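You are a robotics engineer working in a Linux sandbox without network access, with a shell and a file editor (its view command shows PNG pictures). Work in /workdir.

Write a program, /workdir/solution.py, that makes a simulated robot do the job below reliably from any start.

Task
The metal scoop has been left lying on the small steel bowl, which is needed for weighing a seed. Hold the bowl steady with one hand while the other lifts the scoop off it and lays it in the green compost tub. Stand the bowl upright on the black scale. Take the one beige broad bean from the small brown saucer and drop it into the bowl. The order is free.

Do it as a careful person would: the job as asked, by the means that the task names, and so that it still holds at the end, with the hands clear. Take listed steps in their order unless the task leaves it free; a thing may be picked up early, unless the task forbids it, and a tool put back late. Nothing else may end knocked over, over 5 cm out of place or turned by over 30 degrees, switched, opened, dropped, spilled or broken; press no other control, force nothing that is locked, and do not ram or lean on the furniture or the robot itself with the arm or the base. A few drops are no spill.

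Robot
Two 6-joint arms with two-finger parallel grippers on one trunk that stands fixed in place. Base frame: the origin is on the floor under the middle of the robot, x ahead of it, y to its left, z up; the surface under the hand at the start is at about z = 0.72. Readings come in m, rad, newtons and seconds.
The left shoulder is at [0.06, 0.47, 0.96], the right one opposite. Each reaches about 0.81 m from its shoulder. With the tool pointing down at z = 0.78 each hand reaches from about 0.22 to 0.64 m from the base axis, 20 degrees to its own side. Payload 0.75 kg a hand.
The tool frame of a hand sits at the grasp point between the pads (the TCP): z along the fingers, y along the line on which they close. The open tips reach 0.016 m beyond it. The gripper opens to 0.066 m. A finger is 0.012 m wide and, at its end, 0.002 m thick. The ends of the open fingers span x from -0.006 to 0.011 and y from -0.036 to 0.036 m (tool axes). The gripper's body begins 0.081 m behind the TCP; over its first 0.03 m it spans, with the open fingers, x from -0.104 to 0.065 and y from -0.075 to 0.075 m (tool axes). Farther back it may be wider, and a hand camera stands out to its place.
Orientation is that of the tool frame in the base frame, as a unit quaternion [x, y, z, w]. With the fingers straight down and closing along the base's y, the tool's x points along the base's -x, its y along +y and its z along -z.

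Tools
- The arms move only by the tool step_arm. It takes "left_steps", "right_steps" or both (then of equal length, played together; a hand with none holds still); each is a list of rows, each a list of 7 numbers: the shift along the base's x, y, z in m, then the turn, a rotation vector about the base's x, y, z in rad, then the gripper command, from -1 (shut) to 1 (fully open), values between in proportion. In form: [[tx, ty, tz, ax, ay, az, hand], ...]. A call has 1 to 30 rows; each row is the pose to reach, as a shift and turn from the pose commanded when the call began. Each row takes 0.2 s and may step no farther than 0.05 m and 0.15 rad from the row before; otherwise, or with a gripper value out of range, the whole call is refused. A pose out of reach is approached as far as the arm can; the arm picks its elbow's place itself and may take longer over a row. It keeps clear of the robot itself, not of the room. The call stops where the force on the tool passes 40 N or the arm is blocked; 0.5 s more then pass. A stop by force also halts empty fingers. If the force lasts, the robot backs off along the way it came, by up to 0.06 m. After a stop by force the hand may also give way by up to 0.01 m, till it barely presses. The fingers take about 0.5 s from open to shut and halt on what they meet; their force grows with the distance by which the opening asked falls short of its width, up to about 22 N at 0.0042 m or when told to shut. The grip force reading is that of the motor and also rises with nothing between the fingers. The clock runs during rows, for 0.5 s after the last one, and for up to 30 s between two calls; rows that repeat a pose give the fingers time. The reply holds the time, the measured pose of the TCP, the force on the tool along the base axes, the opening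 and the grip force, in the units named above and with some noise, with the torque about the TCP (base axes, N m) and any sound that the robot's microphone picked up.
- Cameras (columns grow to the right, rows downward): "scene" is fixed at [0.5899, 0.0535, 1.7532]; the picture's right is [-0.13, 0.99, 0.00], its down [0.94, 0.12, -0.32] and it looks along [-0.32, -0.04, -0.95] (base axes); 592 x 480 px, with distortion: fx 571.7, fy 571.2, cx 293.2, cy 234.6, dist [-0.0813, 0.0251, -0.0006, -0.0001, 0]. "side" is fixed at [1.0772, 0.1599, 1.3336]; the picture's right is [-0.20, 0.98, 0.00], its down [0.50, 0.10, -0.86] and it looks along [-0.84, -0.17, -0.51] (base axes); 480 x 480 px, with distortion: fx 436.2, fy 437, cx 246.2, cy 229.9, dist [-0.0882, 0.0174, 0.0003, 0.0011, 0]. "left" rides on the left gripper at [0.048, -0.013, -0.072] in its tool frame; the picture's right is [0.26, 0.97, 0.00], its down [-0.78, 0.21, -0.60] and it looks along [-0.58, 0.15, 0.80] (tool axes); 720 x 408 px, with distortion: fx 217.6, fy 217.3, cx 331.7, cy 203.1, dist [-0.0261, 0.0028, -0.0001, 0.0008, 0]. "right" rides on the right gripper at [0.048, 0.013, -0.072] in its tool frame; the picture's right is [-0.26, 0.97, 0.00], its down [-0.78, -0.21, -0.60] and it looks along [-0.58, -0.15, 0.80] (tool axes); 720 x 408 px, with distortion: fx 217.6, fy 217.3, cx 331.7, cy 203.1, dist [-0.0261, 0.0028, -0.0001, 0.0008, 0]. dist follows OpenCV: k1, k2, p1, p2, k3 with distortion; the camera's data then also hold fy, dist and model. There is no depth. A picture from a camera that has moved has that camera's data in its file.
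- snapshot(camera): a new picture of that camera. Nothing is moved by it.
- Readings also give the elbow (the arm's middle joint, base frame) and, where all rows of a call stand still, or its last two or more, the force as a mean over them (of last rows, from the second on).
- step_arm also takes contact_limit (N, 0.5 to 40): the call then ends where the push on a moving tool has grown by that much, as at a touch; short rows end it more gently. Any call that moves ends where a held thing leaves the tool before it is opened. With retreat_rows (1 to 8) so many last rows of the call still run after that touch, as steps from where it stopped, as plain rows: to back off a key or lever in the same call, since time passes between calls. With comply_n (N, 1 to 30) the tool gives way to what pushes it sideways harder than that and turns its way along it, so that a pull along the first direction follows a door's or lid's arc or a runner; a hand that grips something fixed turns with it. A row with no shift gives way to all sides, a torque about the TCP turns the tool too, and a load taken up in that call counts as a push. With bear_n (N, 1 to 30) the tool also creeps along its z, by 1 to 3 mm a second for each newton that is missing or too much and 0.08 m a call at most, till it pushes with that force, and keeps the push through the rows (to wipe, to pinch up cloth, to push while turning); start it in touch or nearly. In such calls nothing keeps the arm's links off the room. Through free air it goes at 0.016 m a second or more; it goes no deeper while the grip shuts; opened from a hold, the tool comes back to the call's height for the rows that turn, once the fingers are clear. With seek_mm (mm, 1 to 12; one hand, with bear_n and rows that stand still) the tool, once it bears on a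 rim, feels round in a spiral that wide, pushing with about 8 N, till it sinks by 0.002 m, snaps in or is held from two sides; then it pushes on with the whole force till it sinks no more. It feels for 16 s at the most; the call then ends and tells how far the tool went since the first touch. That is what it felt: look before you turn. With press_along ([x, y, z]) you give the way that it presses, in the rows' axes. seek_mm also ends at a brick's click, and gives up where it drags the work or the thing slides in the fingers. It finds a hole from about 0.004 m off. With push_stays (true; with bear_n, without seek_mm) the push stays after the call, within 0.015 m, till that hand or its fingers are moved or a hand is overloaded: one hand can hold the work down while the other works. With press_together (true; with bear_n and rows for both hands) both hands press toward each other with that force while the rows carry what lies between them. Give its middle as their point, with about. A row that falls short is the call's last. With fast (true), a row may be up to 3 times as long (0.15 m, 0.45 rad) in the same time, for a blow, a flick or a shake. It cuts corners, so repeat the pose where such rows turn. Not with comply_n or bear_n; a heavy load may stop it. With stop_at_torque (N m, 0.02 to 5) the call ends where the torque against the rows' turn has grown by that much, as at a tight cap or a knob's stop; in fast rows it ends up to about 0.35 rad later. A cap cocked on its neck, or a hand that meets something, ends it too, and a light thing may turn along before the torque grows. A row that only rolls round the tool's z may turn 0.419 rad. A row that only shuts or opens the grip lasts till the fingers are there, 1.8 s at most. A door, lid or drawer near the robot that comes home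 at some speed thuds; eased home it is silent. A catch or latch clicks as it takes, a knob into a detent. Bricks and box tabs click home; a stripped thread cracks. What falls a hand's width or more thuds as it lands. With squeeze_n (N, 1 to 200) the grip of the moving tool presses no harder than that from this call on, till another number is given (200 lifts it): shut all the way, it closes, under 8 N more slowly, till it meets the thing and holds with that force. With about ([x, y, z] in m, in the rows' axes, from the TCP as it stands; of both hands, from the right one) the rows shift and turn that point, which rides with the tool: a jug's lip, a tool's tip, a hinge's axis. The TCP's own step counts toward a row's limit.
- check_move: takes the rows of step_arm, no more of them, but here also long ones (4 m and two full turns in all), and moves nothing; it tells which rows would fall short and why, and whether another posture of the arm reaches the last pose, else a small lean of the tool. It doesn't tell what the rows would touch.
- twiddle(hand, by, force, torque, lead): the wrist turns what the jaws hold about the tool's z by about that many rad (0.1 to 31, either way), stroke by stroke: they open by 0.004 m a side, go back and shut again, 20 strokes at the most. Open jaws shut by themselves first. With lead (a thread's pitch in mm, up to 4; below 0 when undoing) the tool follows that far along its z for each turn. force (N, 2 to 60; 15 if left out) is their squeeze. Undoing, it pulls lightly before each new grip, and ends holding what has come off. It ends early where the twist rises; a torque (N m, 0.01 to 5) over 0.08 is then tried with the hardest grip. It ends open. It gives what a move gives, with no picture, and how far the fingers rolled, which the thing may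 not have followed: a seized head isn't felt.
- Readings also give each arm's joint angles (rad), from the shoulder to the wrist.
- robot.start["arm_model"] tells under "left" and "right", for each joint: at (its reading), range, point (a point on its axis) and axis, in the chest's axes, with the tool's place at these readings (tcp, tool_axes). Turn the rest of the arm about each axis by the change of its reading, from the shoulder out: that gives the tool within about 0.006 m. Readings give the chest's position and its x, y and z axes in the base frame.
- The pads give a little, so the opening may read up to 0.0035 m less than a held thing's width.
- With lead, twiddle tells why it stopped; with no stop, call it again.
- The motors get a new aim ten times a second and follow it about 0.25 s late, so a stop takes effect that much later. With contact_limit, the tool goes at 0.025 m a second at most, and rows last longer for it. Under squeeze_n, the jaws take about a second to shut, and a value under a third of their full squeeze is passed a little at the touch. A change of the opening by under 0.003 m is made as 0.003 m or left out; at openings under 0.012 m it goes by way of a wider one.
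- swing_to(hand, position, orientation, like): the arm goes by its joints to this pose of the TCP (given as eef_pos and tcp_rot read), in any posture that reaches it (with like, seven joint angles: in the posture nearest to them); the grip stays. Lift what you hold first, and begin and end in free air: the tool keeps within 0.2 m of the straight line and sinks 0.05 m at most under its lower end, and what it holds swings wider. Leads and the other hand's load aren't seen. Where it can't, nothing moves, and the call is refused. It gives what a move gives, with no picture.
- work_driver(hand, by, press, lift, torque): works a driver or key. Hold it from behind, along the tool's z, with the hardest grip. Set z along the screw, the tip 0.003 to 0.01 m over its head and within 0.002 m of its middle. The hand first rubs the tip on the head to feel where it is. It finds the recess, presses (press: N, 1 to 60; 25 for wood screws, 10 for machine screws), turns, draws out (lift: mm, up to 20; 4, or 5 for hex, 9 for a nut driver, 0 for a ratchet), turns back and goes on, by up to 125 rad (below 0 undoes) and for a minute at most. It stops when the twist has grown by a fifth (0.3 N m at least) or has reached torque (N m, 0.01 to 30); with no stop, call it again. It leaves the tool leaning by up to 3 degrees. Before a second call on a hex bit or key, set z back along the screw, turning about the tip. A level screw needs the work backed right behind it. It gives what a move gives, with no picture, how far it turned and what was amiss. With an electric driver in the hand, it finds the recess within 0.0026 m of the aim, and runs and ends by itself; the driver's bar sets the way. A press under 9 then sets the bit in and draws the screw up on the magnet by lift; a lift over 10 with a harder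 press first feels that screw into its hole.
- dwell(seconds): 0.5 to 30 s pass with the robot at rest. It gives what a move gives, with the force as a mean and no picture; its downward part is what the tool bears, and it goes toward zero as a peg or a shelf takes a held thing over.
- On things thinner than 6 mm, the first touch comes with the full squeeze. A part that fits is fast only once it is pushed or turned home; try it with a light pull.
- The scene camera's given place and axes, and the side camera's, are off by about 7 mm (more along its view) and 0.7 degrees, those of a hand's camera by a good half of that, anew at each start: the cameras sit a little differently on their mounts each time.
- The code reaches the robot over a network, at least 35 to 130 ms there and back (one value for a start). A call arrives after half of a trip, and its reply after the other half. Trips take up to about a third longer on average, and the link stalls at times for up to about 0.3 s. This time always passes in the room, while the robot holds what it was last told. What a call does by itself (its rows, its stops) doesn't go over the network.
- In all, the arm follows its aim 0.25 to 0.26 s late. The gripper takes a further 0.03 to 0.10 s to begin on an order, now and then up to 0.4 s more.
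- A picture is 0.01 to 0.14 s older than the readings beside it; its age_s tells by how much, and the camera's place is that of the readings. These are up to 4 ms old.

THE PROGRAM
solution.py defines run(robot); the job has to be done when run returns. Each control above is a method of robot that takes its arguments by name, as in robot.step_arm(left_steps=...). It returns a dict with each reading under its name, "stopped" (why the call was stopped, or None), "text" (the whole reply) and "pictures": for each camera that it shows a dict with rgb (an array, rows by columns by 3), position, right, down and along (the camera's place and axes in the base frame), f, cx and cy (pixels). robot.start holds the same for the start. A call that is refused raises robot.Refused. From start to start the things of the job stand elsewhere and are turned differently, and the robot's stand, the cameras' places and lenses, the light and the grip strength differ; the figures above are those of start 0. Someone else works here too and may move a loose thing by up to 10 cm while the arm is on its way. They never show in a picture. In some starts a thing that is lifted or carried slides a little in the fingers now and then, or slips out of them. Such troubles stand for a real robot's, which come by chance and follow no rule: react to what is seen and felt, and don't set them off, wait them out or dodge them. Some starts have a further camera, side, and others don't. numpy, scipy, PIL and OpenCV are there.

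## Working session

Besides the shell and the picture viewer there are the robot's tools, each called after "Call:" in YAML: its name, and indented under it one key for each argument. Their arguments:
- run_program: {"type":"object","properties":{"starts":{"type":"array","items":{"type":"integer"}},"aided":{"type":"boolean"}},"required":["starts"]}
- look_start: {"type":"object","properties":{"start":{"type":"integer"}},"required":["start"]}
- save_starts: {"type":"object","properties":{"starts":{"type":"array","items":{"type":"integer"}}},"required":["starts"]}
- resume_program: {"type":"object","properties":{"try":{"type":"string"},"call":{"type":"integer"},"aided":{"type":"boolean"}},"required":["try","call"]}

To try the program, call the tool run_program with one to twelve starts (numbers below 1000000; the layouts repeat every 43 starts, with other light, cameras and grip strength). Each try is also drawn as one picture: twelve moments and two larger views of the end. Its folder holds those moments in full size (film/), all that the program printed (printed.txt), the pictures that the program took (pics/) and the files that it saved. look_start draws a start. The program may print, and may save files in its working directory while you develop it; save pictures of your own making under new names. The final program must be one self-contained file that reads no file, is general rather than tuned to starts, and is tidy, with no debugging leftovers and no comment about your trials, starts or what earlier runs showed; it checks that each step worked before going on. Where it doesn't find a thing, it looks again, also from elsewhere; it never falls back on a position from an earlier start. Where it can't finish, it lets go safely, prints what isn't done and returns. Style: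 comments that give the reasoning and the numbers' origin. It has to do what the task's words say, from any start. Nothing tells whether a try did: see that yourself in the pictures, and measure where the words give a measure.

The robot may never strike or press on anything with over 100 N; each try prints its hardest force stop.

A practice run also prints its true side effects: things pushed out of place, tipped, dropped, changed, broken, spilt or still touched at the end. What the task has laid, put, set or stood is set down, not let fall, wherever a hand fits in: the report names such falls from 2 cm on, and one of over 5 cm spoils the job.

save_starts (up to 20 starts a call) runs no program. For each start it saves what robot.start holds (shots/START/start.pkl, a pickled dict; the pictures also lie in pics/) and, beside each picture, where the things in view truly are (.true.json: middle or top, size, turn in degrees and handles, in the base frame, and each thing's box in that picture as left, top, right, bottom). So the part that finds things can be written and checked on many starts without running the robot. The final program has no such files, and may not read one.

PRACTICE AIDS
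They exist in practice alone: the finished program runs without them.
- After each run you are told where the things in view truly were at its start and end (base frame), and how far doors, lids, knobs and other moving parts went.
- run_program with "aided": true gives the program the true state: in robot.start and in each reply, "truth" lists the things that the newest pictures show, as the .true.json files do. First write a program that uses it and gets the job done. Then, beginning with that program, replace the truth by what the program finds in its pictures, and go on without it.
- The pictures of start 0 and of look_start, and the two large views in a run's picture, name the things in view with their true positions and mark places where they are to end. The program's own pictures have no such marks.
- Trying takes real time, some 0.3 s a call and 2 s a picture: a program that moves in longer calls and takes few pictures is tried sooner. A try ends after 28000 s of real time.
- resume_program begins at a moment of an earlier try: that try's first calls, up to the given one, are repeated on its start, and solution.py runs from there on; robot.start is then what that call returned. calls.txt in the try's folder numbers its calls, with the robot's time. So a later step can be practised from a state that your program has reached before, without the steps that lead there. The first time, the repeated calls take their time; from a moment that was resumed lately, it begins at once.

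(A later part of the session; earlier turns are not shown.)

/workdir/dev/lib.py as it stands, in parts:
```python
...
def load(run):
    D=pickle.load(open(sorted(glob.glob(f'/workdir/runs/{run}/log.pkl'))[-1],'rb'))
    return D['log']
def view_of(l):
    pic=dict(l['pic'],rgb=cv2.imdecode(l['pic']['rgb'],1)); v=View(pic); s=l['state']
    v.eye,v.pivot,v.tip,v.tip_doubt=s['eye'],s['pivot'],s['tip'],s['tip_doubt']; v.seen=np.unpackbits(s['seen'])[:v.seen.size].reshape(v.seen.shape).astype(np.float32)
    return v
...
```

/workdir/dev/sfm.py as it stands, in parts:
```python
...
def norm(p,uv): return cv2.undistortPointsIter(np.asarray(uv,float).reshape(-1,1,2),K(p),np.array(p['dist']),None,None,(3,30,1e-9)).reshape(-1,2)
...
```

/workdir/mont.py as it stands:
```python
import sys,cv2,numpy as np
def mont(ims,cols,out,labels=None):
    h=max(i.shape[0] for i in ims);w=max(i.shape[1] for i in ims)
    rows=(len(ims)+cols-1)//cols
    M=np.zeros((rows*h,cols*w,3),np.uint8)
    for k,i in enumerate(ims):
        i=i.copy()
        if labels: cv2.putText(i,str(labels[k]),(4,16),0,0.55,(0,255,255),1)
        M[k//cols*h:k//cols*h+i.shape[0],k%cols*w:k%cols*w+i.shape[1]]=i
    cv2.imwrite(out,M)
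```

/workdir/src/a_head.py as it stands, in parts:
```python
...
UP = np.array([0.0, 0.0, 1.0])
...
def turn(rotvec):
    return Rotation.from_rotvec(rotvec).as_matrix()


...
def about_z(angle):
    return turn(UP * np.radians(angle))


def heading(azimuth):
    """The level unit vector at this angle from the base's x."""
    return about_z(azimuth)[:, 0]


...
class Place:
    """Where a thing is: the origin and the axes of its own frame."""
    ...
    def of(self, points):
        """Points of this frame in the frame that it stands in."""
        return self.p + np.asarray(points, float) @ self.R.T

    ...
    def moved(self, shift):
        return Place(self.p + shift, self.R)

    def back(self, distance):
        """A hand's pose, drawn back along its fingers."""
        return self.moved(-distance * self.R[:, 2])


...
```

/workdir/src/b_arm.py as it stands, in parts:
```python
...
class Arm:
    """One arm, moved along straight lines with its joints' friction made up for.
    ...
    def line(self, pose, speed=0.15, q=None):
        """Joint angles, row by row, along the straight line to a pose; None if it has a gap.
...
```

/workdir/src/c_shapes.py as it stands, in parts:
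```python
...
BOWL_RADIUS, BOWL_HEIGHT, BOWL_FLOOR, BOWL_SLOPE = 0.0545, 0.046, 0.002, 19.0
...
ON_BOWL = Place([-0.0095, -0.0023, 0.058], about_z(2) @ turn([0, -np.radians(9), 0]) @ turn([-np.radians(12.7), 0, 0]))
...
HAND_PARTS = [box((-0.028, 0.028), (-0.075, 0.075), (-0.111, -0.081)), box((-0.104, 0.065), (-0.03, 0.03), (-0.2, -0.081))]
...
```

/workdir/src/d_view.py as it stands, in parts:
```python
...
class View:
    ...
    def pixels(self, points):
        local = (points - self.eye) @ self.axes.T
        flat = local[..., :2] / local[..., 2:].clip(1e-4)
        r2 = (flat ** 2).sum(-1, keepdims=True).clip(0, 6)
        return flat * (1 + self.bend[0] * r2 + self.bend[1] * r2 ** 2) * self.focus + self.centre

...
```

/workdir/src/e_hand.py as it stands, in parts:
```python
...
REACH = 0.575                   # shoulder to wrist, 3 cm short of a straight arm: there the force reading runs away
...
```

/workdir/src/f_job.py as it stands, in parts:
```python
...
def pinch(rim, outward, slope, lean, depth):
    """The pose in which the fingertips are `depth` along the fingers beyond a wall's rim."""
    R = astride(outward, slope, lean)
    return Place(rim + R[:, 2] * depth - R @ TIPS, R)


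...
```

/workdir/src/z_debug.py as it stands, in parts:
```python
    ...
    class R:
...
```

```bash
cd /workdir && cat src/e_hand.py src/z_debug.py src/z_faults.py src/z_tubs.py; cat dev/seg.py dev/show.py dev/lib.py dev/ed.py
```

```text
# ---------------------------------------------------------------- a hand with its camera

LOOKING = leaning(0, 0, 180)    # straight down with the camera behind, so that it looks ahead
REACH = 0.575                   # shoulder to wrist, 3 cm short of a straight arm: there the force reading runs away
EMPTY = 0.0004                  # shut on nothing the gap reads 0, on sheet steel 0.8 mm or more
CLEAR = 0.89                    # with the TCP this high, the hand passes over tub and crates


class Hand(Arm):
    """An arm with the camera on its gripper.

    The hand truly lies up to 2 cm and 6 degrees off its reading, and the camera some
    millimetres off its given place. So the camera's place is found from the fingertips in
    its pictures, and the hand is only ever aimed by what its own camera has seen nearby.
    """

    def __init__(self, robot, side):
        super().__init__(robot, side)
        self.sign = 1 if side == "left" else -1
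        self.shift, self.records = np.zeros(3), []      # the camera's error, in the tool's axes
        self.tip = np.zeros(2)                          # how far the reading is tipped (rad)
        self.load, self.hold = None, None               # the held shape and its place in the hand
        self.taken = None                               # the pose in which it was taken
        self.calibrate(robot.start["pictures"][side])

    def calibrate(self, picture):
        """Fit the camera's place to the outline of the fingers' ends in the last pictures.

        The black fingers show only against the bench, so several backgrounds are needed.
        """
        view = View(picture)
        view.eye, view.axes = self.pose.inverse().of(view.eye), view.axes @ self.pose.R
        spots, normals = [], []
        for side in (1, -1):
            corners = finger(FINGER_END, self.gap, side)
            for a, b, count in zip(corners, corners[1:], (10, 6, 12)):
                spots.append(a + (b - a) * np.linspace(0.12, 0.88, count)[:, None])
                normals.append(side * np.cross(unit(spots[-1] - view.eye), unit(b - a)))
        spots = np.vstack(spots)
        pixel = unit(np.vstack(normals)) * np.linalg.norm(spots - view.eye, axis=1, keepdims=True) / view.focus[0]
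        self.records = self.records[-7:] + [(view, spots, pixel)]

        def score(shifts):
            total = 0.0
            for (view, spots, pixel), grey in zip(self.records, greys):
                inside, outside = (view.sample(grey, spots + way * offset * pixel - shifts[:, None]) for way in (-1, 1))
                total = total + np.tanh((outside - inside) / (inside + outside + 30) * 3).mean(1)
            return total / len(greys)

        self.shift = np.zeros(3)
        for offset, spread, count in ((8.0, 0.007, 600), (3.0, 0.002, 200), (1.2, 0.0007, 120)):
            greys = [cv2.GaussianBlur(view.rgb.mean(2), (0, 0), 0.55 * offset) for view, _, _ in self.records]
            self.shift = search(score, self.shift, [spread] * 3, 6, count)
        CALIB(self, score)

    def fingers(self):
        return [self.pose.of(finger(part, self.gap, side)) for part in FINGER_PARTS for side in (1, -1)]

    def carried(self):
        return [padded((self.pose @ self.hold).of(corners), 0.004) for corners, _ in self.load.parts] if self.load else []

    def bulk(self):
        """Convex parts that enclose the whole arm, as others see it; its links are 8 cm thick."""
        wrist = self.pose.back(0.2).p
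        links = [padded([wrist, self.elbow], 0.06), padded([self.elbow, self.shoulder], 0.06)]
        return self.fingers() + [padded(self.pose.of(part), 0.01) for part in HAND_PARTS] + links + self.carried()

    def look(self, past_load=True):
        """A new picture, with the fingers and, if need be, the load left out."""
        picture = self.robot.snapshot(camera=self.side)["pictures"][self.side]
        if self.gap > 0.012 and not self.load:
            self.calibrate(picture)
        view = View(picture)
        view.eye = view.eye + self.pose.R @ self.shift
        view.pivot, view.tip, view.tip_doubt = self.pose.p, self.tip, 0.06
        view.hide(self.fingers() + (self.carried() if past_load else []))
        LOOK(self, picture, view)
        return view

    def look_over(self, point):
        """A picture from 30 cm above the bench, with a point in its middle."""
        self.withdraw()
        self.opening = OPEN
        self.go(self.nearest(Place([point[0] - 0.05, point[1], 1.02], LOOKING)), 0.2)
        return self.look()

    def enter(self, pose):
        """Feel along the fingers up to a pose. Returns whether they met something on the way."""
        distance = (pose.p - self.pose.p) @ pose.R[:, 2]
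        return self.feel(pose.back(distance), pose.R[:, 2], distance, 0.005, 0.004)

    def take(self, shape, hold, squeeze=200):
        STEP('at ' + shape.name, self)
        self.grip(0, squeeze)
        if self.gap < EMPTY:
            raise Trouble(f"the fingers shut beside the {shape.name}")
        self.load, self.hold, self.taken = shape, hold, self.pose
        STEP('held ' + shape.name, self)

    def check_grip(self):
        if self.gap < EMPTY:
            raise Trouble(f"the {self.load.name} is not between the fingers")

    def check_hold(self):
        """Measure how the load sits in the fingers; it may have slid or swung about them."""
        thought = self.pose @ self.hold
        found = self.look(past_load=False).tilted(self.load, [thought], 0.008, thought)
        FOUND(self.load, found)
        if found.quality > self.load.sure:
            self.hold = self.pose.inverse() @ found

    def release(self, opening):
        self.check_grip()
        self.load = None
        self.grip(opening)

    def let_go(self):
        """Put a load back where it was taken from, and park."""
        if self.load:
            if np.linalg.norm(self.pose.p - self.taken.p) > 0.015:
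                self.carry(self.nearest(self.taken.moved(UP * 0.1)))
                above = self.taken.moved(UP * 0.012)
                self.go(above, 0.06)
                self.lower(above, 0.04)
            self.release(self.gap + 0.017)
        self.park()

    def as_read(self, pose):
        """What the readings are to be when the hand truly has this pose."""
        return Place(pose.p, turn([*self.tip, 0]) @ pose.R)

    def overreach(self, pose):
        return np.linalg.norm(pose.back(0.2).p - self.shoulder) - REACH

    def nearest(self, pose):
        """The pose, drawn toward the shoulder until the arm gets there."""
        inward = unit((self.shoulder - pose.p) * [1, 1, 0])
        for distance in np.arange(0, 0.4, 0.02):
            near = pose.moved(inward * distance)
            if self.overreach(near) < 0.005 and self.line(near):
                return near
        raise Trouble(f"the {self.side} hand does not get near {np.round(pose.p, 2)}")

    def carry(self, pose):
        """Take the load to a pose: up first, then across, and only then turned and down."""
        load, goal = self.pose @ self.hold, pose @ self.hold
        rise = UP * max(goal.p[2] - load.p[2], 0.0)
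        across = (goal.p - load.p) * [1, 1, 0]
        if rise[2] > 0.01:
            self.go(self.pose.moved(rise), 0.08)
        if np.linalg.norm(across) > 0.1 and self.line(self.pose.moved(across / 2)):
            self.go(self.pose.moved(across / 2), 0.12)
            STEP('midway ' + self.load.name, self)
        self.go(pose, 0.1)
        self.check_grip()

    def withdraw(self):
        """Out along the fingers and up, to above everything on the bench."""
        if self.pose.p[2] < CLEAR - 0.01:
            self.go(self.pose.back(0.04), 0.06)
            self.go(self.nearest(self.pose.moved(UP * max(CLEAR - self.pose.p[2], 0.0))))

    def park(self):
        """To the hand's own side, out of the other arm's and the fixed cameras' way."""
        self.withdraw()
        self.opening = OPEN
        rest = Place([0.29, 0.35 * self.sign, 1.05], LOOKING)
        if np.linalg.norm(rest.p - self.pose.p) > 0.03:
            self.go(rest, 0.25)


import pickle, time
np.set_printoptions(precision=1, suppress=True, linewidth=220)
LOG, LAST, TRUE, LEARNT, JOB, OUT = [], {}, {}, [], [], []
_print = print
FAULT = []
def say(*a):
    OUT.append(' '.join(str(x) for x in a))
def _truth(reply):
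    t = reply.get('truth')
    if t: TRUE.update({x['name']: x for x in (t['things'] if isinstance(t, dict) else t)})
def BEGIN(job):
    JOB.append(job); robot = job.robot; snap = robot.snapshot; _truth(robot.start)
    t = TRUE.get('compost tub')
    if t: FAULT.extend(FAULTS.get(min(TUBS, key=lambda s: np.linalg.norm(np.array(TUBS[s]) - t['centre'])), []))
    LAST.update({k: v for k, v in robot.start.items() if k not in ('pictures', 'text', 'truth')})
    class R:
        def __getattr__(s, k): return getattr(robot, k)
        def snapshot(s, camera):
            r = snap(camera=camera); _truth(r); LAST['t'] = r.get('t', LAST['t']); return r
    job.robot = job.left.robot = job.right.robot = R()
def END(job):
    for l in LOG: l['pic'] = dict(l['pic'], rgb=cv2.imencode('.png', l['pic']['rgb'])[1])
    pickle.dump(dict(log=LOG, learnt=LEARNT), open('log.pkl', 'wb'))
    open('out.txt', 'w').write('\n'.join(OUT) + '\n')
def TEXT(arm, reply):
    LAST.update({k: v for k, v in reply.items() if k not in ('pictures', 'text', 'truth')})
    extra = [l for l in reply['text'].split('\n') if not l.startswith(('left', 'right', 'chest', 't:'))]
    if extra or reply['stopped']: say('   TEXT', reply['stopped'], extra)
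def LEARN(arm, q, terms):
    LEARNT.append(dict(side=arm.side, q=q, got=arm.q.copy(), terms=terms, lag=(terms * arm.lag).sum(1) + q - arm.q, model=arm.lag.copy(), stops=arm.doubt[:, 0, 0].copy()))
def MOVE(arm, pose):
    say(f"  {arm.side[0]} t={LAST['t']:.0f} to", pose.p * 1000, 'err', (arm.pose.p - pose.p) * 1000, 'deg', np.degrees(rotvec(arm.pose.R @ pose.R.T)), 'way', arm.way.astype(int), 'q', np.round(arm.q, 2).tolist(), 'Fz', LAST[arm.side + '_force'][2], 'gap', round(arm.gap * 1000, 1))
def LOWER(arm, depth, behind):
    OUT[-1] += ('' if OUT[-1].endswith('N') else '\n    feel') + f" {depth*1000:.0f}:{behind*1000:.1f}/{LAST[arm.side + '_force'][2]:.0f}N"
def CALIB(hand, score):
    hand.cq = score(hand.shift[None])[0]
def LOOK(hand, picture, view, tag='look'):
    e = dict(tag=tag, cam=hand if isinstance(hand, str) else hand.side, pic=picture, read=dict(LAST), truth=dict(TRUE), fits=[],
             state=dict(eye=view.eye, pivot=view.pivot, tip=view.tip, tip_doubt=view.tip_doubt, seen=np.packbits(view.seen > .5)))
    if not isinstance(hand, str): e.update(hold=hand.hold and (hand.hold.p, hand.hold.R), shift=hand.shift, pose=(hand.pose.p, hand.pose.R))
    LOG.append(e)
    say(f" [{len(LOG)-1}] {tag} {e['cam']}" + ('' if isinstance(hand, str) else f" shift {hand.shift*1000} cq {hand.cq:.2f}"))
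NAMES = {'bowl with the scoop': 'weighing dish', 'bowl': 'weighing dish', 'scoop': 'compost scoop', 'scale': 'seed scale', 'tub': 'compost tub', 'saucer': 'bean saucer', 'bean': 'broad bean seed'}
def FOUND(shape, f):
    name = [k for k, v in globals().items() if v is shape][0]
    LOG[-1]['fits'].append(dict(shape=name, p=f.p, R=f.R, tip=f.tip, quality=f.quality, sight=f.sight))
    t = TRUE.get(NAMES[shape.name]); o = ''
    if t: o = f"off {(f.p - [*t['centre'][:2], t['foot_top_z'][0]]) * 1000} trueyaw {t['yaw']}"
    say(f"     {name} {f.p*1000} yaw {f.yaw:.0f} tip {np.degrees(f.tip)} q {f.quality:.2f} s {f.sight:.2f} {o}")
def STEP(tag, hand):
    for f in list(FAULT):
        if f[0] == tag:
            FAULT.remove(f); say('FAULT', f); _print('FAULT', f)
            if f[1] == 'drop':
                if len(f) > 2: hand.go(hand.pose.moved(np.array(f[2])))
                hand.grip(hand.gap + 0.03); hand.grip(0); raise Trouble('injected slip')
            else:
                job = JOB[0]; P = job.places[f[1]]; mv = lambda P: Place(P.p + [*f[2][:2], 0], about_z(f[2][2]) @ P.R); job.places[f[1]] = mv(P)
                if f[1] == 'tub': job.tub_marks = {c: m and mv(m) for c, m in job.tub_marks.items()}
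    if not TRUE: return say(' STEP', tag, 'gap', hand.gap)
    picture = hand.robot.snapshot(camera=hand.side)['pictures'][hand.side]
    view = View(picture); view.eye = view.eye + hand.pose.R @ hand.shift; view.pivot, view.tip, view.tip_doubt = hand.pose.p, hand.tip, 0.06; view.hide(hand.fingers())
    LOOK(hand, picture, view, tag); o = f'     gap {hand.gap*1000:.1f}'
    for n in ('weighing dish', 'compost scoop', 'broad bean seed'):
        t = TRUE[n]; o += f" | {n.split()[1]} {np.array(t['centre'])*1000} y{t['yaw']:.0f} t{t['tilt']}"
    if hand.load:
        pl = hand.pose @ hand.hold; o += f" | thought {pl.p*1000} y{pl.yaw:.0f} pitch {np.degrees(np.arcsin((turn([*-hand.tip,0])@pl.R)[2,0])):.0f}"
    say(o)
def MISS(m): say('   miss', np.array(m) * (1 if isinstance(m, tuple) else 1000))
def TROUBLE(job, t):
    say('TROUBLE', t); job.overview('scene'); LOG[-1]['tag'] = 'trouble'
    if TRUE: say('     ' + ' | '.join(f"{n.split()[1]} {np.array(TRUE[n]['centre'])*1000} y{TRUE[n]['yaw']:.0f} t{TRUE[n]['tilt']}" for n in dict.fromkeys(NAMES.values()) if n in TRUE))
FAULTS = {
 7: [('midway scoop', 'drop')],
 8: [('scooplift', 'drop'), ('midway bowl', 'drop')],
 9: [('midway scoop', 'drop', [0, 0.07, 0]), ('midway bean', 'drop')],
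}
TUBS = {0: [0.35, 0.289, 0.765], 1: [0.407, 0.356, 0.765], 2: [0.337, 0.293, 0.765], 3: [0.361, 0.384, 0.765], 4: [0.358, 0.307, 0.765], 5: [0.334, 0.32, 0.765], 6: [0.355, 0.243, 0.765], 7: [0.384, 0.264, 0.765], 8: [0.338, 0.245, 0.765], 9: [0.358, 0.253, 0.765], 10: [0.336, 0.315, 0.765], 11: [0.327, 0.401, 0.765], 12: [0.313, 0.313, 0.765], 13: [0.359, 0.289, 0.765], 14: [0.3, 0.224, 0.765], 15: [0.372, 0.404, 0.765], 16: [0.371, 0.253, 0.765], 17: [0.347, 0.379, 0.765], 18: [0.327, 0.302, 0.765], 19: [0.383, 0.385, 0.765], 20: [0.262, 0.31, 0.77], 21: [0.387, 0.385, 0.765], 22: [0.335, 0.334, 0.765], 23: [0.395, 0.245, 0.765], 24: [0.4, 0.359, 0.765], 25: [0.347, 0.321, 0.765], 26: [0.336, 0.32, 0.765], 27: [0.304, 0.325, 0.765], 28: [0.361, 0.288, 0.765], 29: [0.29, 0.363, 0.765], 30: [0.326, 0.339, 0.765], 31: [0.374, 0.254, 0.765]}
# seg.py RUN FROM TO [n]: compact log between two patterns
import sys,re
L=open(f'/workdir/runs/{sys.argv[1]}/out.txt').read().split('\n'); on=False; n=int(sys.argv[4]) if len(sys.argv)>4 else 99
for l in L:
    if re.search(sys.argv[2],l): on=True
    if on:
        l=re.sub(r' way \[.*?\]| shift \[.*|\| bean \[[^|]*' if 'bean' not in sys.argv[2] else r' way \[.*?\]| shift \[.*|\| scoop \[[^|]*','',l); l=re.sub(r' deg \[.*?\]|stopped in row |; the commanded.*|\(the read.*','',l); l=re.sub(r'\s+',' ',l).replace('[ ','[').replace('. ',' ').replace('.]',']')
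        if l.startswith(' TEXT'): continue
        print(l[:170],end='' if re.match(r' \[\d+\]',l) else '\n'); n-=1
        if re.search(sys.argv[3],l) or n<=0: break
# show.py RUN:idx,idx,a-b,tag ... [z=0.66]
exec(open('/workdir/dev/lib.py').read())
ims=[];lab=[];z=.66;crop=None
for a in sys.argv[1:]:
    if a.startswith('z='): z=float(a[2:]); continue
    if a.startswith('c='): crop=tuple(map(int,a[2:].split('x'))); continue
    run,w=a.split(':'); L=load(run)
    for x in w.split(','):
        if x.lstrip('-').isdigit(): I=[int(x)%len(L)]
        elif x[0].isdigit(): I=range(int(x.split('-')[0]),min(len(L),int(x.split('-')[1])+1))
        else: I=[i for i,l in enumerate(L) if l['tag']==x]
        for i in I:
            l=L[i]; ims.append(draw(view_of(l),fits_of(l),z,crop)); lab.append(f"{run[-7:]} {i} {l['tag']} "+' '.join(f"{f['quality']:.2f}" for f in l['fits']))
mont(ims,max(1,1450//max(i.shape[1] for i in ims)),'v/a.png',lab)
import pickle,sys,cv2,numpy as np,glob,time,types,os
sys.path.insert(0,'/workdir')
from mont import mont
for f in ('a_head','b_arm','c_shapes','d_view','e_hand','f_job'): exec(compile(open(f'/workdir/src/{f}.py').read(),f,'exec'))
np.set_printoptions(precision=1,suppress=True,linewidth=200)
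def load(run):
    D=pickle.load(open(sorted(glob.glob(f'/workdir/runs/{run}/log.pkl'))[-1],'rb'))
    return D['log']
def view_of(l):
    pic=dict(l['pic'],rgb=cv2.imdecode(l['pic']['rgb'],1)); v=View(pic); s=l['state']
    v.eye,v.pivot,v.tip,v.tip_doubt=s['eye'],s['pivot'],s['tip'],s['tip_doubt']; v.seen=np.unpackbits(s['seen'])[:v.seen.size].reshape(v.seen.shape).astype(np.float32)
    return v
def fits_of(l): return [(globals()[f['shape']],Sighting(f['p'],f['R'],f['tip'],0,f['quality'],f['sight'])) for f in l['fits']]
def draw(v,fits,zoom=1,crop=None):
    im=v.rgb[...,::-1].copy(); im=255*(im/255)**.8; im[...,0]=np.maximum(im[...,0],(1-v.seen)*90)
    im=cv2.resize(im.astype(np.uint8),None,fx=zoom,fy=zoom,interpolation=cv2.INTER_AREA if zoom<1 else cv2.INTER_CUBIC); allp=[]
    for sh,pl in fits:
        tip=getattr(pl,'tip',np.zeros(2)); P=Place(v.as_seen(pl.p,tip),turn([*tip,0])@pl.R)
        pts,sg=v.probes(sh,P,0.0); uv=(v.pixels(P.of(pts[:len(sg)]))+.5)*zoom-.5; allp.append(uv)
        for q in uv:
            if abs(q).max()<5000: cv2.circle(im,tuple(np.round(q*8).astype(int)),7,(0,255,255),-1,cv2.LINE_AA,3)
    if crop:
        c=np.median(np.vstack(allp),0) if allp else np.array(im.shape[1::-1])/2; x0=int(np.clip(c[0]-crop[0]/2,0,max(0,im.shape[1]-crop[0]))); y0=int(np.clip(c[1]-crop[1]/2,0,max(0,im.shape[0]-crop[1])))
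        im=im[y0:y0+crop[1],x0:x0+crop[0]]
    return im
def edit(f,*pairs):
    f='/workdir/src/'+f; d=open(f).read()
    for a,b in zip(pairs[::2],pairs[1::2]):
        assert d.count(a)==1,(d.count(a),a)
        d=d.replace(a,b)
    open(f,'w').write(d)
def between(f,a,b,new):
    f='/workdir/src/'+f; d=open(f).read(); i=d.index(a); j=d.index(b,i+1) if b else len(d)
    open(f,'w').write(d[:i]+new+d[j:])
```

```bash
cd /workdir; python dev/seg.py 014_start13 'to bowl' 'zzzz' 70
```

```text
 [8] to bowl right gap 66.0 | dish [455 -50 743] y-90 t0 | scoop [455 -59 778] y-89 t9 
 r t=27 to [362.7 -73.8 878.5] err [-4.2 -6.2 -0.7] q [0.98, 0.4, 1.67, -0.24, 0.79, -0.47] Fz -3.6 gap 19.1
 [9] look right STACK [455.3 -52 715.7] yaw 91 tip [0.4 -0.4] q 0.52 s 0.77 off [0.3 -2 -4.3] trueyaw -90.0
 r t=31 to [381 -58.4 818.1] err [0.9 2.5 0.9] q [0.98, 0.58, 1.6, -0.3, 0.66, -0.42] Fz 5.0 gap 19.1
 [10] look right STACK [454.5 -50 715.2] yaw 91 tip [-0.2 -1.4] q 0.54 s 0.68 off [-0.5 0 -4.8] trueyaw -90.0
 r t=34 to [390.5 -51.2 786.7] err [-0.5 1 -1.6] q [0.98, 0.68, 1.56, -0.36, 0.61, -0.37] Fz 4.1 gap 19.1
 [11] look right STACK [455.7 -49.4 715.5] yaw 91 tip [-0.5 -1.3] q 0.52 s 0.63 off [0.7 0.6 -4.5] trueyaw -90.0
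 miss [0.7 2.3 25.7]
 feel 5:-0.7/4N 10:-0.7/6N 15:-0.1/5N 21:-1.1/6N 26:-0.8/7N
 [12] at bowl right gap 19.1 | dish [455 -50 743] y-90 t0 | scoop [455 -59 778] y-89 t9 
 [13] held bowl right gap 2.0 | dish [452 -49 744] y-88 t2 | scoop [451 -58 779] y-87 t9 | thought [455.3 -50.4 714.4] y91 pitch -0
 miss [9.7]
 l t=49 to [482 31.9 895.1] err [-4 0.1 -16.4] q [0.65, 0.71, 1.25, 0.69, 0.84, -1.3] Fz 1.1 gap 26.0
 [14] look left STACK [444.3 -53.7 717.7] yaw 88 tip [2.4 -3.2] q 0.50 s 0.84 off [-7.7 -5.7 -1.3] trueyaw -88.0
 l t=52 to [474.3 -11.2 856.7] err [-1.3 0.7 -1.8] q [0.73, 0.82, 1.11, 0.63, 0.81, -1.27] Fz 2.7 gap 26.0
 [15] look left STACK [443.3 -54.4 717.9] yaw 88 tip [2.7 -4.9] q 0.48 s 0.70 off [-8.7 -6.4 -1.1] trueyaw -88.0
 l t=55 to [474.6 -32.5 830.8] err [1.6 -0.2 -0 ] q [0.76, 0.91, 1.03, 0.59, 0.75, -1.24] Fz 2.3 gap 26.0
 [16] look left STACK [444.4 -55.3 717.7] yaw 87 tip [2.8 -5.4] q 0.51 s 0.52 off [-7.6 -7.3 -1.3] trueyaw -88.0
 miss [0.8 0.8 42.6]
 feel 5:-0.2/3N 9:0.3/4N 14:1.0/5N 19:1.2/4N 24:0.7/4N 28:1.1/5N 33:0.2/4N 38:0.8/3N 43:0.3/4N
 [17] at scoop left gap 26.0 | dish [452 -49 744] y-88 t2 | scoop [451 -58 779] y-87 t9 
 [18] held scoop left gap 5.1 | dish [453 -49 743] y-88 t0 | scoop [450 -59 778] y-88 t14 | thought [455.2 -74.8 769.2] y108 pitch 4
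TROUBLE the left arm was stopped: 5 (left hand): the force on the tool passed its limit at 40 N 
 [19] look scene dish [450 -42 744] y-87 t1 | scoop [447 -52 780] y-87 t16 | scale [425 -300 729] y-90 t0 | tub [359 289 765] y178 t0 | saucer [330 -150 730] y-90 t0 
 [20] look scene TUB [357.3 293.1 720 ] yaw 180 tip [0 0] q 0.60 s 0.47 off [-1.7 4.1 -0 ] trueyaw 178.0
TROUBLE the left arm was stopped: 4 (left hand): the force on the tool passed its limit at 40 N 
 [21] look scene dish [451 -42 744] y-87 t2 | scoop [450 -52 780] y-87 t18 | scale [425 -300 729] y-90 t0 | tub [359 289 765] y178 t0 | saucer [330 -150 730] y-90 t0 
 [22] look scene TUB [357.3 294 720 ] yaw -180 tip [-0 -0] q 0.61 s 0.48 off [-1.7 5 -0 ] trueyaw 178.0
 l t=78 to [475.5 -53.2 903.4] err [2 -3.2 -7.6] q [0.8, 0.9, 0.83, 0.43, 0.9, -1.04] Fz -17.4 gap 2.9
TROUBLE the left arm was stopped: 3 (left hand): the force on the tool passed its limit at 40 N 
 [23] look scene dish [452 -40 749] y-86 t3 | scoop [454 -49 863] y-86 t31 | scale [425 -300 729] y-90 t0 | tub [359 289 765] y178 t0 | saucer [330 -150 730] y-90 t0 
 [24] look scene TUB [349.4 293.4 720.1] yaw 180 tip [0 -0] q 0.63 s 0.43 off [-9.6 4.4 0.1] trueyaw 178.0
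 l t=82 to [476.4 -52.4 904.1] err [0.1 0.3 -5.2] q [0.8, 0.88, 0.83, 0.42, 0.92, -1.02] Fz -20.5 gap 2.9
TROUBLE the left arm was stopped: 3 (left hand): the force on the tool passed its limit at 40 N 
 [25] look scene dish [452 -38 752] y-86 t3 | scoop [452 -46 864] y-86 t30 | scale [425 -300 729] y-90 t0 | tub [359 289 765] y178 t0 | saucer [330 -150 730] y-90 t0 
TROUBLE the left arm was stopped: 3 (left hand): the force on the tool passed its limit at 40 N 
 [26] look scene dish [449 -33 753] y-85 t4 | scoop [444 -42 863] y-86 t29 | scale [425 -300 729] y-90 t0 | tub [359 289 765] y178 t0 | saucer [330 -150 730] y-90 t0 
TROUBLE the left arm was stopped: 3 (left hand): the force on the tool passed its limit at 40 N 
 [27] look scene dish [448 -32 754] y-84 t4 | scoop [441 -40 860] y-85 t27 | scale [425 -300 729] y-90 t0 | tub [359 289 765] y178 t0 | saucer [330 -150 730] y-90 t0 
TROUBLE the left arm was stopped: 4 (left hand): the force on the tool passed its limit at 40 N 
 [28] look scene dish [448 -31 754] y-84 t4 | scoop [441 -41 862] y-87 t28 | scale [425 -300 729] y-90 t0 | tub [359 289 765] y178 t0 | saucer [330 -150 730] y-90 t0 
 l t=94 to [464.5 -44.3 898.9] err [-0.2 1.4 -9.1] q [0.79, 0.83, 0.98, 0.52, 0.86, -1.09] Fz -20.7 gap 2.4
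 l t=97 to [476.9 -60 810.9] err [-0.2 -3.1 26.3] q [0.79, 0.97, 0.9, 0.59, 0.76, -1.19] Fz 3.2 gap 2.2
 feel 2:15.0/9N
 feel 4:16.1/12N
 feel 6:17.3/12N
 feel 8:18.7/12N
 feel 10:20.2/14N
 l t=106 to [475.3 -39.8 851.4] err [1.2 -2.6 31.9] q [0.77, 0.82, 1.05, 0.61, 0.74, -1.2] Fz -4.5 gap 19.4
```

```bash
cd /workdir && grep TEXT runs/014_start13/out.txt | cut -c1-330 | head -12; python dev/show.py z=0.9 014_start13:18,19,21,23; ls runs/014_start13 runs/014_start13/film
```

```text
   TEXT stopped in row 5 (left hand): the force on the tool passed its limit at 40 N (the readings are from after the stop) (hand on the other arm); the commanded pose is now the measured one ['stops so far: 1, the hardest at 40 N', 'stopped in row 5 (left hand): the force on the tool passed its limit at 40 N (the readings are f
   TEXT None ['stops so far: 1, the hardest at 40 N']
   TEXT None ['stops so far: 1, the hardest at 40 N']
   TEXT stopped in row 4 (left hand): the force on the tool passed its limit at 40 N (the readings are from after the stop) (hand on the other arm); the commanded pose is now the measured one ['stops so far: 2, the hardest at 40 N', 'stopped in row 4 (left hand): the force on the tool passed its limit at 40 N (the readings are f
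   TEXT None ['stops so far: 2, the hardest at 40 N']
   TEXT None ['stops so far: 2, the hardest at 40 N']
   TEXT None ['stops so far: 2, the hardest at 40 N']
   TEXT stopped in row 3 (left hand): the force on the tool passed its limit at 40 N (the readings are from after the stop); the commanded pose is now the measured one ['stops so far: 3, the hardest at 40 N', 'stopped in row 3 (left hand): the force on the tool passed its limit at 40 N (the readings are from after the stop); the
   TEXT None ['stops so far: 3, the hardest at 40 N']
   TEXT None ['stops so far: 3, the hardest at 40 N']
   TEXT None ['stops so far: 3, the hardest at 40 N']
   TEXT stopped in row 3 (left hand): the force on the tool passed its limit at 40 N (the readings are from after the stop); the commanded pose is now the measured one ['stops so far: 4, the hardest at 40 N', 'stopped in row 3 (left hand): the force on the tool passed its limit at 40 N (the readings are from after the stop); the
runs/014_start13:
calls.txt
film
film.png
log.pkl
out.txt
pics
printed.txt
solution.py

runs/014_start13/film:
00_0s.png
01_10s.png
02_16s.png
03_27s.png
04_49s.png
05_66s.png
06_73s.png
07_80s.png
08_87s.png
09_97s.png
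10_122s.png
11_140s.png
```

View /workdir/v/a.png

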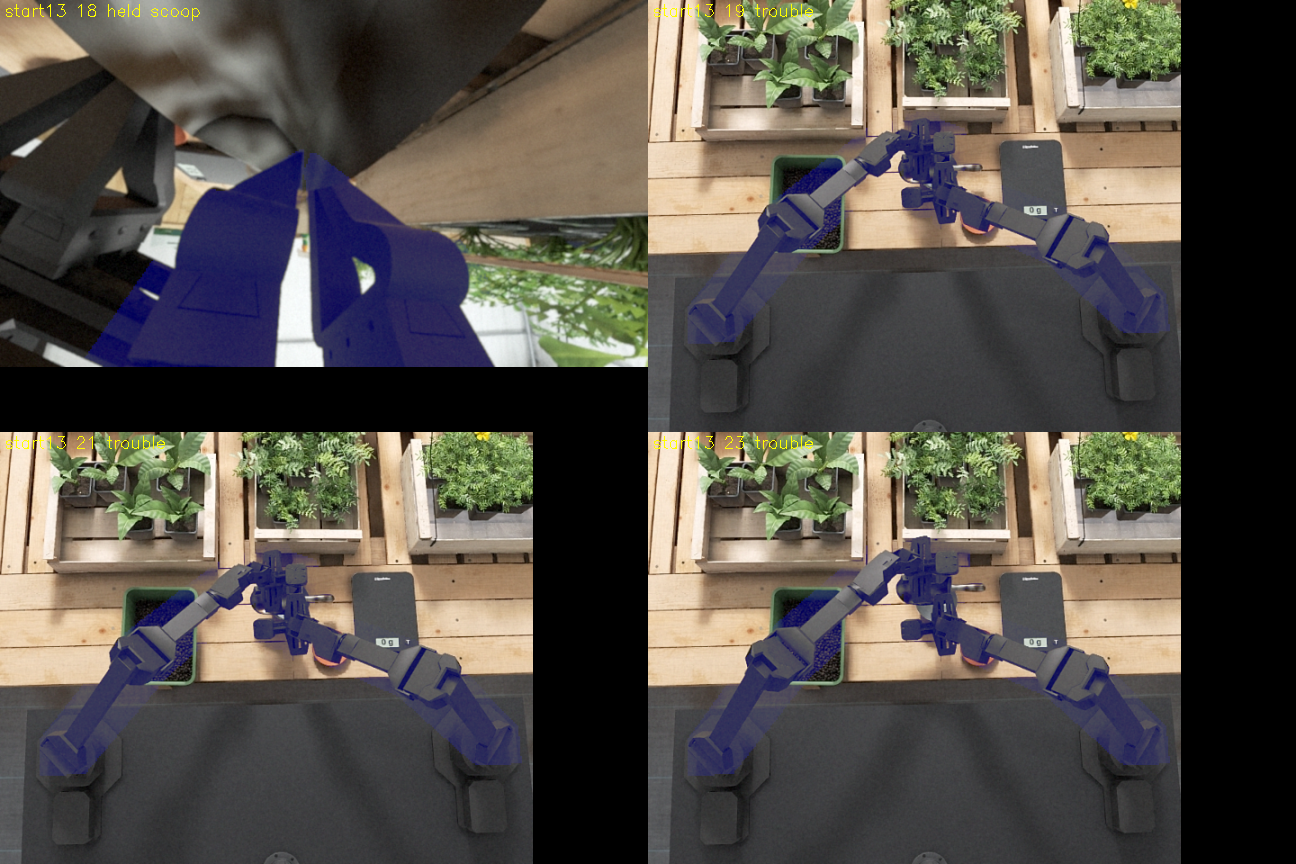

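```bash
cd /workdir && cat > dev/clr.py <<'E'
exec(open('/workdir/dev/lib.py').read())
from scipy.optimize import nnls
def dist(A,B):
    D=(A[:,None]-B[None]).reshape(-1,3); w,_=nnls(np.vstack([D.T,np.ones(len(D))*100]),[0,0,0,100]); return np.linalg.norm(w@D)
def clear(L,R): return np.array([[dist(L.of(a),R.of(b)) for b in HAND_PARTS] for a in HAND_PARTS]).ravel()*1000
if __name__=='__main__':
  for run in sorted(glob.glob('runs/01[1-4]*')):
    Lg=load(run[5:]); tips={}
    for l in Lg:
        if l['cam'] in('left','right') and l['fits']: tips[l['cam']]=l['fits'][-1]['tip']
        if l['tag']=='held scoop':
            r=l['read']; P={s:Place(r[s+'_eef_pos'],Rotation.from_quat(r[s+'_tcp_rot']).as_matrix()) for s in('left','right')}
            T={s:Place(P[s].p,turn([*-tips[s],0])@P[s].R) for s in P}
            print(run[5:],np.round(l['truth']['weighing dish']['centre'][:2],2),'read',clear(P['left'],P['right']),'true',clear(T['left'],T['right']),'lifted',clear(T['left'].moved([0,.005,.04]),T['right']), np.degrees(tips['left']),np.degrees(tips['right']), 'dx',(P['left'].p-P['right'].p)*1000); break
E
python dev/clr.py
```

```text
Traceback (most recent call last):
  File "/workdir/dev/clr.py", line 8, in <module>
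    Lg=load(run[5:]); tips={}
  File "<string>", line 7, in load
IndexError: list index out of range
```

```bash
cd /workdir && sed -i "s#glob.glob('runs/01\[1-4\]\*')#[os.path.dirname(p) for p in glob.glob('runs/01[1-4]*/log.pkl')]#" dev/clr.py && python dev/clr.py
```

```text
012_start12 [ 0.3 -0. ] read [ 0.  28.  29.1 72.5] true [ 0.  29.8 31.1 74.1] lifted [21.1 42.5 44.2 76.9] [-2.  -5.1] [ 0.6 -2.4] dx [ 96.8 -25.5  36.1]
012_start2 [0.4 0. ] read [ 0.  24.6 26.7 68.5] true [ 0.  19.9 22.3 62.6] lifted [30.9 33.3 40.2 68. ] [-1.6 -1.9] [-0.4 -4.8] dx [ 85.5 -12.5  43.8]
012_start3 [0.4 0.1] read [ 0.  17.4 18.1 61.5] true [ 0.  19.9 20.7 63.9] lifted [24.8 30.9 36.3 67.7] [ 1.  -3.3] [ 2.8 -1. ] dx [ 84.  -12.8  31.1]
012_start5 [ 0.5 -0.1] read [ 7.8 12.1 18.6 56.9] true [ 2.7 16.2 23.3 60.4] lifted [34.9 29.  42.3 62.9] [-1.1 -4.8] [ 2.2 -0.9] dx [83.7 -6.5 39.8]
013_start10 [ 0.5 -0.1] read [ 0.   0.   0.  42.6] true [ 4.6  1.8  4.3 46.1] lifted [26.6 12.5 28.3 53.8] [ 1.2 -6. ] [-2.5 -2.2] dx [ 73.9 -12.   39.1]
013_start13 [ 0.5 -0.1] read [ 4.4  0.   0.  41.7] true [ 9.2  2.   5.8 46.6] lifted [28.1 11.2 30.  53.2] [ 2.  -5.5] [-0.8 -0.8] dx [ 76.3 -13.4  38.8]
013_start14 [ 0.4 -0.1] read [12.   0.   0.  30.3] true [12.8  0.   2.  38.6] lifted [30.8  2.1 30.9 40.6] [ 4.5 -4.5] [2.9 1.9] dx [67.6 -3.7 33.6]
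013_start5 [ 0.5 -0.1] read [17.7  0.9  6.2 45.8] true [13.9  5.5 12.3 50.4] lifted [33.6 14.3 36.9 54.9] [-0.5 -5.4] [ 2.1 -1.1] dx [81.8 -6.6 41.6]
013_start6 [ 0.5 -0.1] read [ 3.4  6.5  8.6 50.9] true [ 9.9  6.7 10.9 51.2] lifted [31.5 17.3 34.8 58.2] [ 1.1 -2. ] [-2.4 -1.2] dx [79.5 -4.8 42. ]
013_start7 [0.4 0. ] read [ 0.  20.  21.6 64.2] true [ 0.  21.3 24.  65.4] lifted [30.7 34.1 41.  69.5] [-1.3 -4.7] [ 0.7 -2.5] dx [ 85.4 -11.6  38.2]
013_start8 [ 0.4 -0.1] read [ 0.  16.8 16.5 60.5] true [ 0.  17.5 18.7 61.2] lifted [28.1 30.2 36.  66.5] [-0.3 -4.8] [-1.3 -3.2] dx [ 80.1 -14.2  36.8]
013_start9 [ 0.4 -0.1] read [ 6.3  0.3  8.7 45.3] true [10.3  3.3 13.3 48.3] lifted [32.3 13.5 35.8 49.2] [ 2.5 -1.4] [-0.4  0.8] dx [76.6  2.9 35.3]
014_start13 [ 0.5 -0.1] read [ 0.   0.   0.  42.2] true [ 5.2  1.4  5.4 46.1] lifted [26.9 11.1 28.8 51.4] [ 2.8 -5.4] [-0.5 -1.3] dx [ 75.2 -11.4  38.1]
014_start14 [ 0.4 -0.1] read [24.1  0.   3.5 27.7] true [19.5  0.   3.8 36.6] lifted [36.6  0.7 36.1 39.1] [ 0.3 -4.3] [2.7 2.4] dx [64.8  6.3 34.1]
014_start5 [ 0.5 -0.1] read [11.9  3.9 10.1 48.9] true [ 9.4  7.  14.9 52. ] lifted [33.  16.4 37.6 54.6] [ 1.5 -5. ] [ 2.5 -1.3] dx [83.9 -9.3 43.4]
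014_start7 [0.4 0. ] read [ 0.  18.3 19.5 62.5] true [ 0.  20.  21.9 63.7] lifted [29.2 33.3 38.9 68.3] [-0.8 -4.7] [ 0.9 -2.5] dx [ 82.8 -16.6  39.3]
014_start8 [ 0.4 -0.1] read [ 0.  20.1 20.7 64.3] true [ 0.  19.2 20.2 63.3] lifted [23.8 31.1 35.7 66.8] [ 0. -3.] [-1.1 -2.8] dx [ 84.7 -18.2  34. ]
014_start9 [ 0.4 -0.1] read [ 2.3  0.   8.  44.7] true [ 5.3  3.1 12.8 48.1] lifted [30.7 14.1 34.4 48. ] [ 1.6 -1.9] [-0.4  0.8] dx [76.1 -3.4 36.2]
```

```bash
cd /workdir && cat > dev/clr2.py <<'E'
exec(open('/workdir/dev/clr.py').read().split("if __name__")[0])
class Rb: start=pickle.load(open('shots/0/start.pkl','rb'))
L,R=Arm(Rb,'left'),Arm(Rb,'right')
over=lambda a,p: np.linalg.norm(p.back(.2).p-a.shoulder)-REACH
def right(b,lean): o=heading(180); return pinch(b.p+o*BOWL_RADIUS+UP*BOWL_HEIGHT,o,BOWL_SLOPE,lean,.016)
def left(b,u,slope,lean,d=.022):
    s=b@ON_BOWL; far=heading(0); return pinch(s.of([u,.0369*np.sign(far@s.R[:,1]),.0153]),far,slope,lean,d)
def ik(a,p):
    r=a.line(p.back(.1)); r=r and a.line(p,q=r[-1]); return np.round(r[-1],2).tolist() if r else None
if __name__=='__main__':
  b=Place([.405,0,.72],about_z(90))
  for st in (0,.5,1,1.4):
    for rl in (8,16,24,32,40):
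        print(st,rl,clear(left(b,.012+.006*st,5-8*st,32+8*st),right(b,rl)),end=' | ')
    print()
  for x in (.355,.405,.455):
    for y in (-.05,.05):
        b=Place([x,y,.72],about_z(90)); print(x,y,'left over',np.array([over(L,left(b,.012,s,l)) for s,l in((5,32),(5,40),(12,40),(0,42))])*1000,'right q5',[(ik(R,right(b,l)) or [0]*6)[3:] for l in (8,20,30,38)])
E
python dev/clr2.py
```

```text
0 8 [ 0.  19.8 23.9 64.7] | 0 16 [ 9.4 22.9 27.1 67.4] | 0 24 [22.  25.6 30.9 69.7] | 0 32 [33.4 28.2 35.7 71.9] | 0 40 [45.1 30.8 42.2 74. ] | 
0.5 8 [ 3.6 15.7 20.1 60.6] | 0.5 16 [16.2 18.2 23.5 62.9] | 0.5 24 [27.9 20.5 27.9 64.9] | 0.5 32 [39.7 22.8 33.8 66.9] | 0.5 40 [51.7 26.6 42.4 69. ] | 
1 8 [11.3 11.4 16.1 56.3] | 1 16 [23.1 13.4 19.8 58.2] | 1 24 [34.8 15.3 24.9 60. ] | 1 32 [46.9 18.8 33.3 61.8] | 1 40 [59.  27.2 44.6 63.6] | 
1.4 8 [17.4  7.8 12.7 52.8] | 1.4 16 [29.   9.4 16.5 54.3] | 1.4 24 [41.  11.8 24.  55.8] | 1.4 32 [53.1 18.2 35.1 57.4] | 1.4 40 [65.1 30.6 48.2 59. ] | 
0.355 -0.05 left over [-31.9 -49.8 -37.7 -62.2] right q5 [[-0.47, 0.55, -0.07], [-0.53, 0.24, -0.03], [0, 0, 0], [0, 0, 0]]
0.355 0.05 left over [-104.9 -120.8 -106.9 -134. ] right q5 [[-0.36, 0.82, -0.15], [-0.36, 0.48, -0.15], [-0.31, 0.2, -0.22], [1.96, 0.03, -2.51]]
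0.405 -0.05 left over [  1.1 -15.8  -2.9 -28.7] right q5 [[-0.4, 0.57, -0.23], [-0.28, 0.26, -0.38], [1.14, 0.07, -1.84], [2.23, 0.23, -2.96]]
0.405 0.05 left over [-67.2 -82.  -67.3 -95.5] right q5 [[-0.32, 0.86, -0.27], [-0.25, 0.51, -0.34], [-0.02, 0.25, -0.58], [1.04, 0.11, -1.65]]
0.455 -0.05 left over [36.4 20.3 34.   7.2] right q5 [[-0.33, 0.62, -0.39], [-0.09, 0.32, -0.65], [0.81, 0.16, -1.57], [1.75, 0.25, -2.55]]
0.455 0.05 left over [-27.5 -41.3 -26.  -55. ] right q5 [[-0.27, 0.93, -0.4], [-0.15, 0.58, -0.5], [0.14, 0.33, -0.8], [0.81, 0.21, -1.49]]
```

```bash
cd /workdir && python - <<'E'
import cv2,numpy as np
ims=[cv2.imread(f'runs/014_start13/film/{n}.png') for n in ('05_66s','07_80s')]
print(ims[0].shape)
cv2.imwrite('v/a.png',np.hstack(ims))
E
ls runs/014_start13/pics | head -40
```

```text
(400, 640, 3)
000_left.json
000_left.png
000_right.json
000_right.png
000_scene.json
000_scene.png
000_side.json
000_side.png
004_scene.json
004_scene.png
006_left.json
006_left.png
008_scene.json
008_scene.png
009_side.json
009_side.png
010_scene.json
010_scene.png
012_right.json
012_right.png
015_scene.json
015_scene.png
017_right.json
017_right.png
018_right.json
018_right.png
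022_right.json
022_right.png
024_right.json
024_right.png
027_right.json
027_right.png
034_right.json
034_right.png
036_right.json
036_right.png
039_left.json
039_left.png
041_left.json
041_left.png
```

View /workdir/v/a.png

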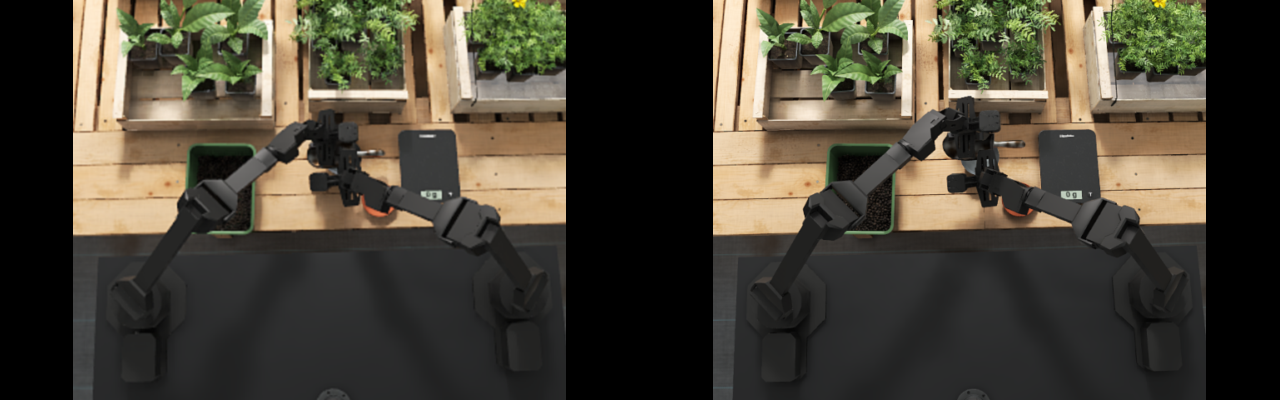

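```bash
cd /workdir && cat > /tmp/h.py <<'E'
exec(open('/workdir/dev/lib.py').read())
ims=[]
def hands(l,c,z=4,w=170):
    v=view_of(l); im=v.rgb[...,::-1]; im=(255*(im/255)**.5).astype(np.uint8); im=cv2.resize(im,None,fx=z,fy=z,interpolation=cv2.INTER_CUBIC); r=l['read']
    for s,col in(('left',(0,255,255)),('right',(255,255,0))):
        P=Place(r[s+'_eef_pos'],Rotation.from_quat(r[s+'_tcp_rot']).as_matrix())
        for part in HAND_PARTS:
            uv=(v.pixels(P.of(part))+.5)*z
            for q in uv: cv2.circle(im,tuple(q.astype(int)),2,col,-1)
    x,y=c; return im[(y-w//2)*z:(y+w//2)*z,(x-w//2)*z:(x+w//2)*z]
L=load('014_start13')
mont([hands(L[19],(310,190)),hands(L[23],(310,190))],2,'v/a.png',['19','23'])
E
python /tmp/h.py
```

```text
(no output)
```

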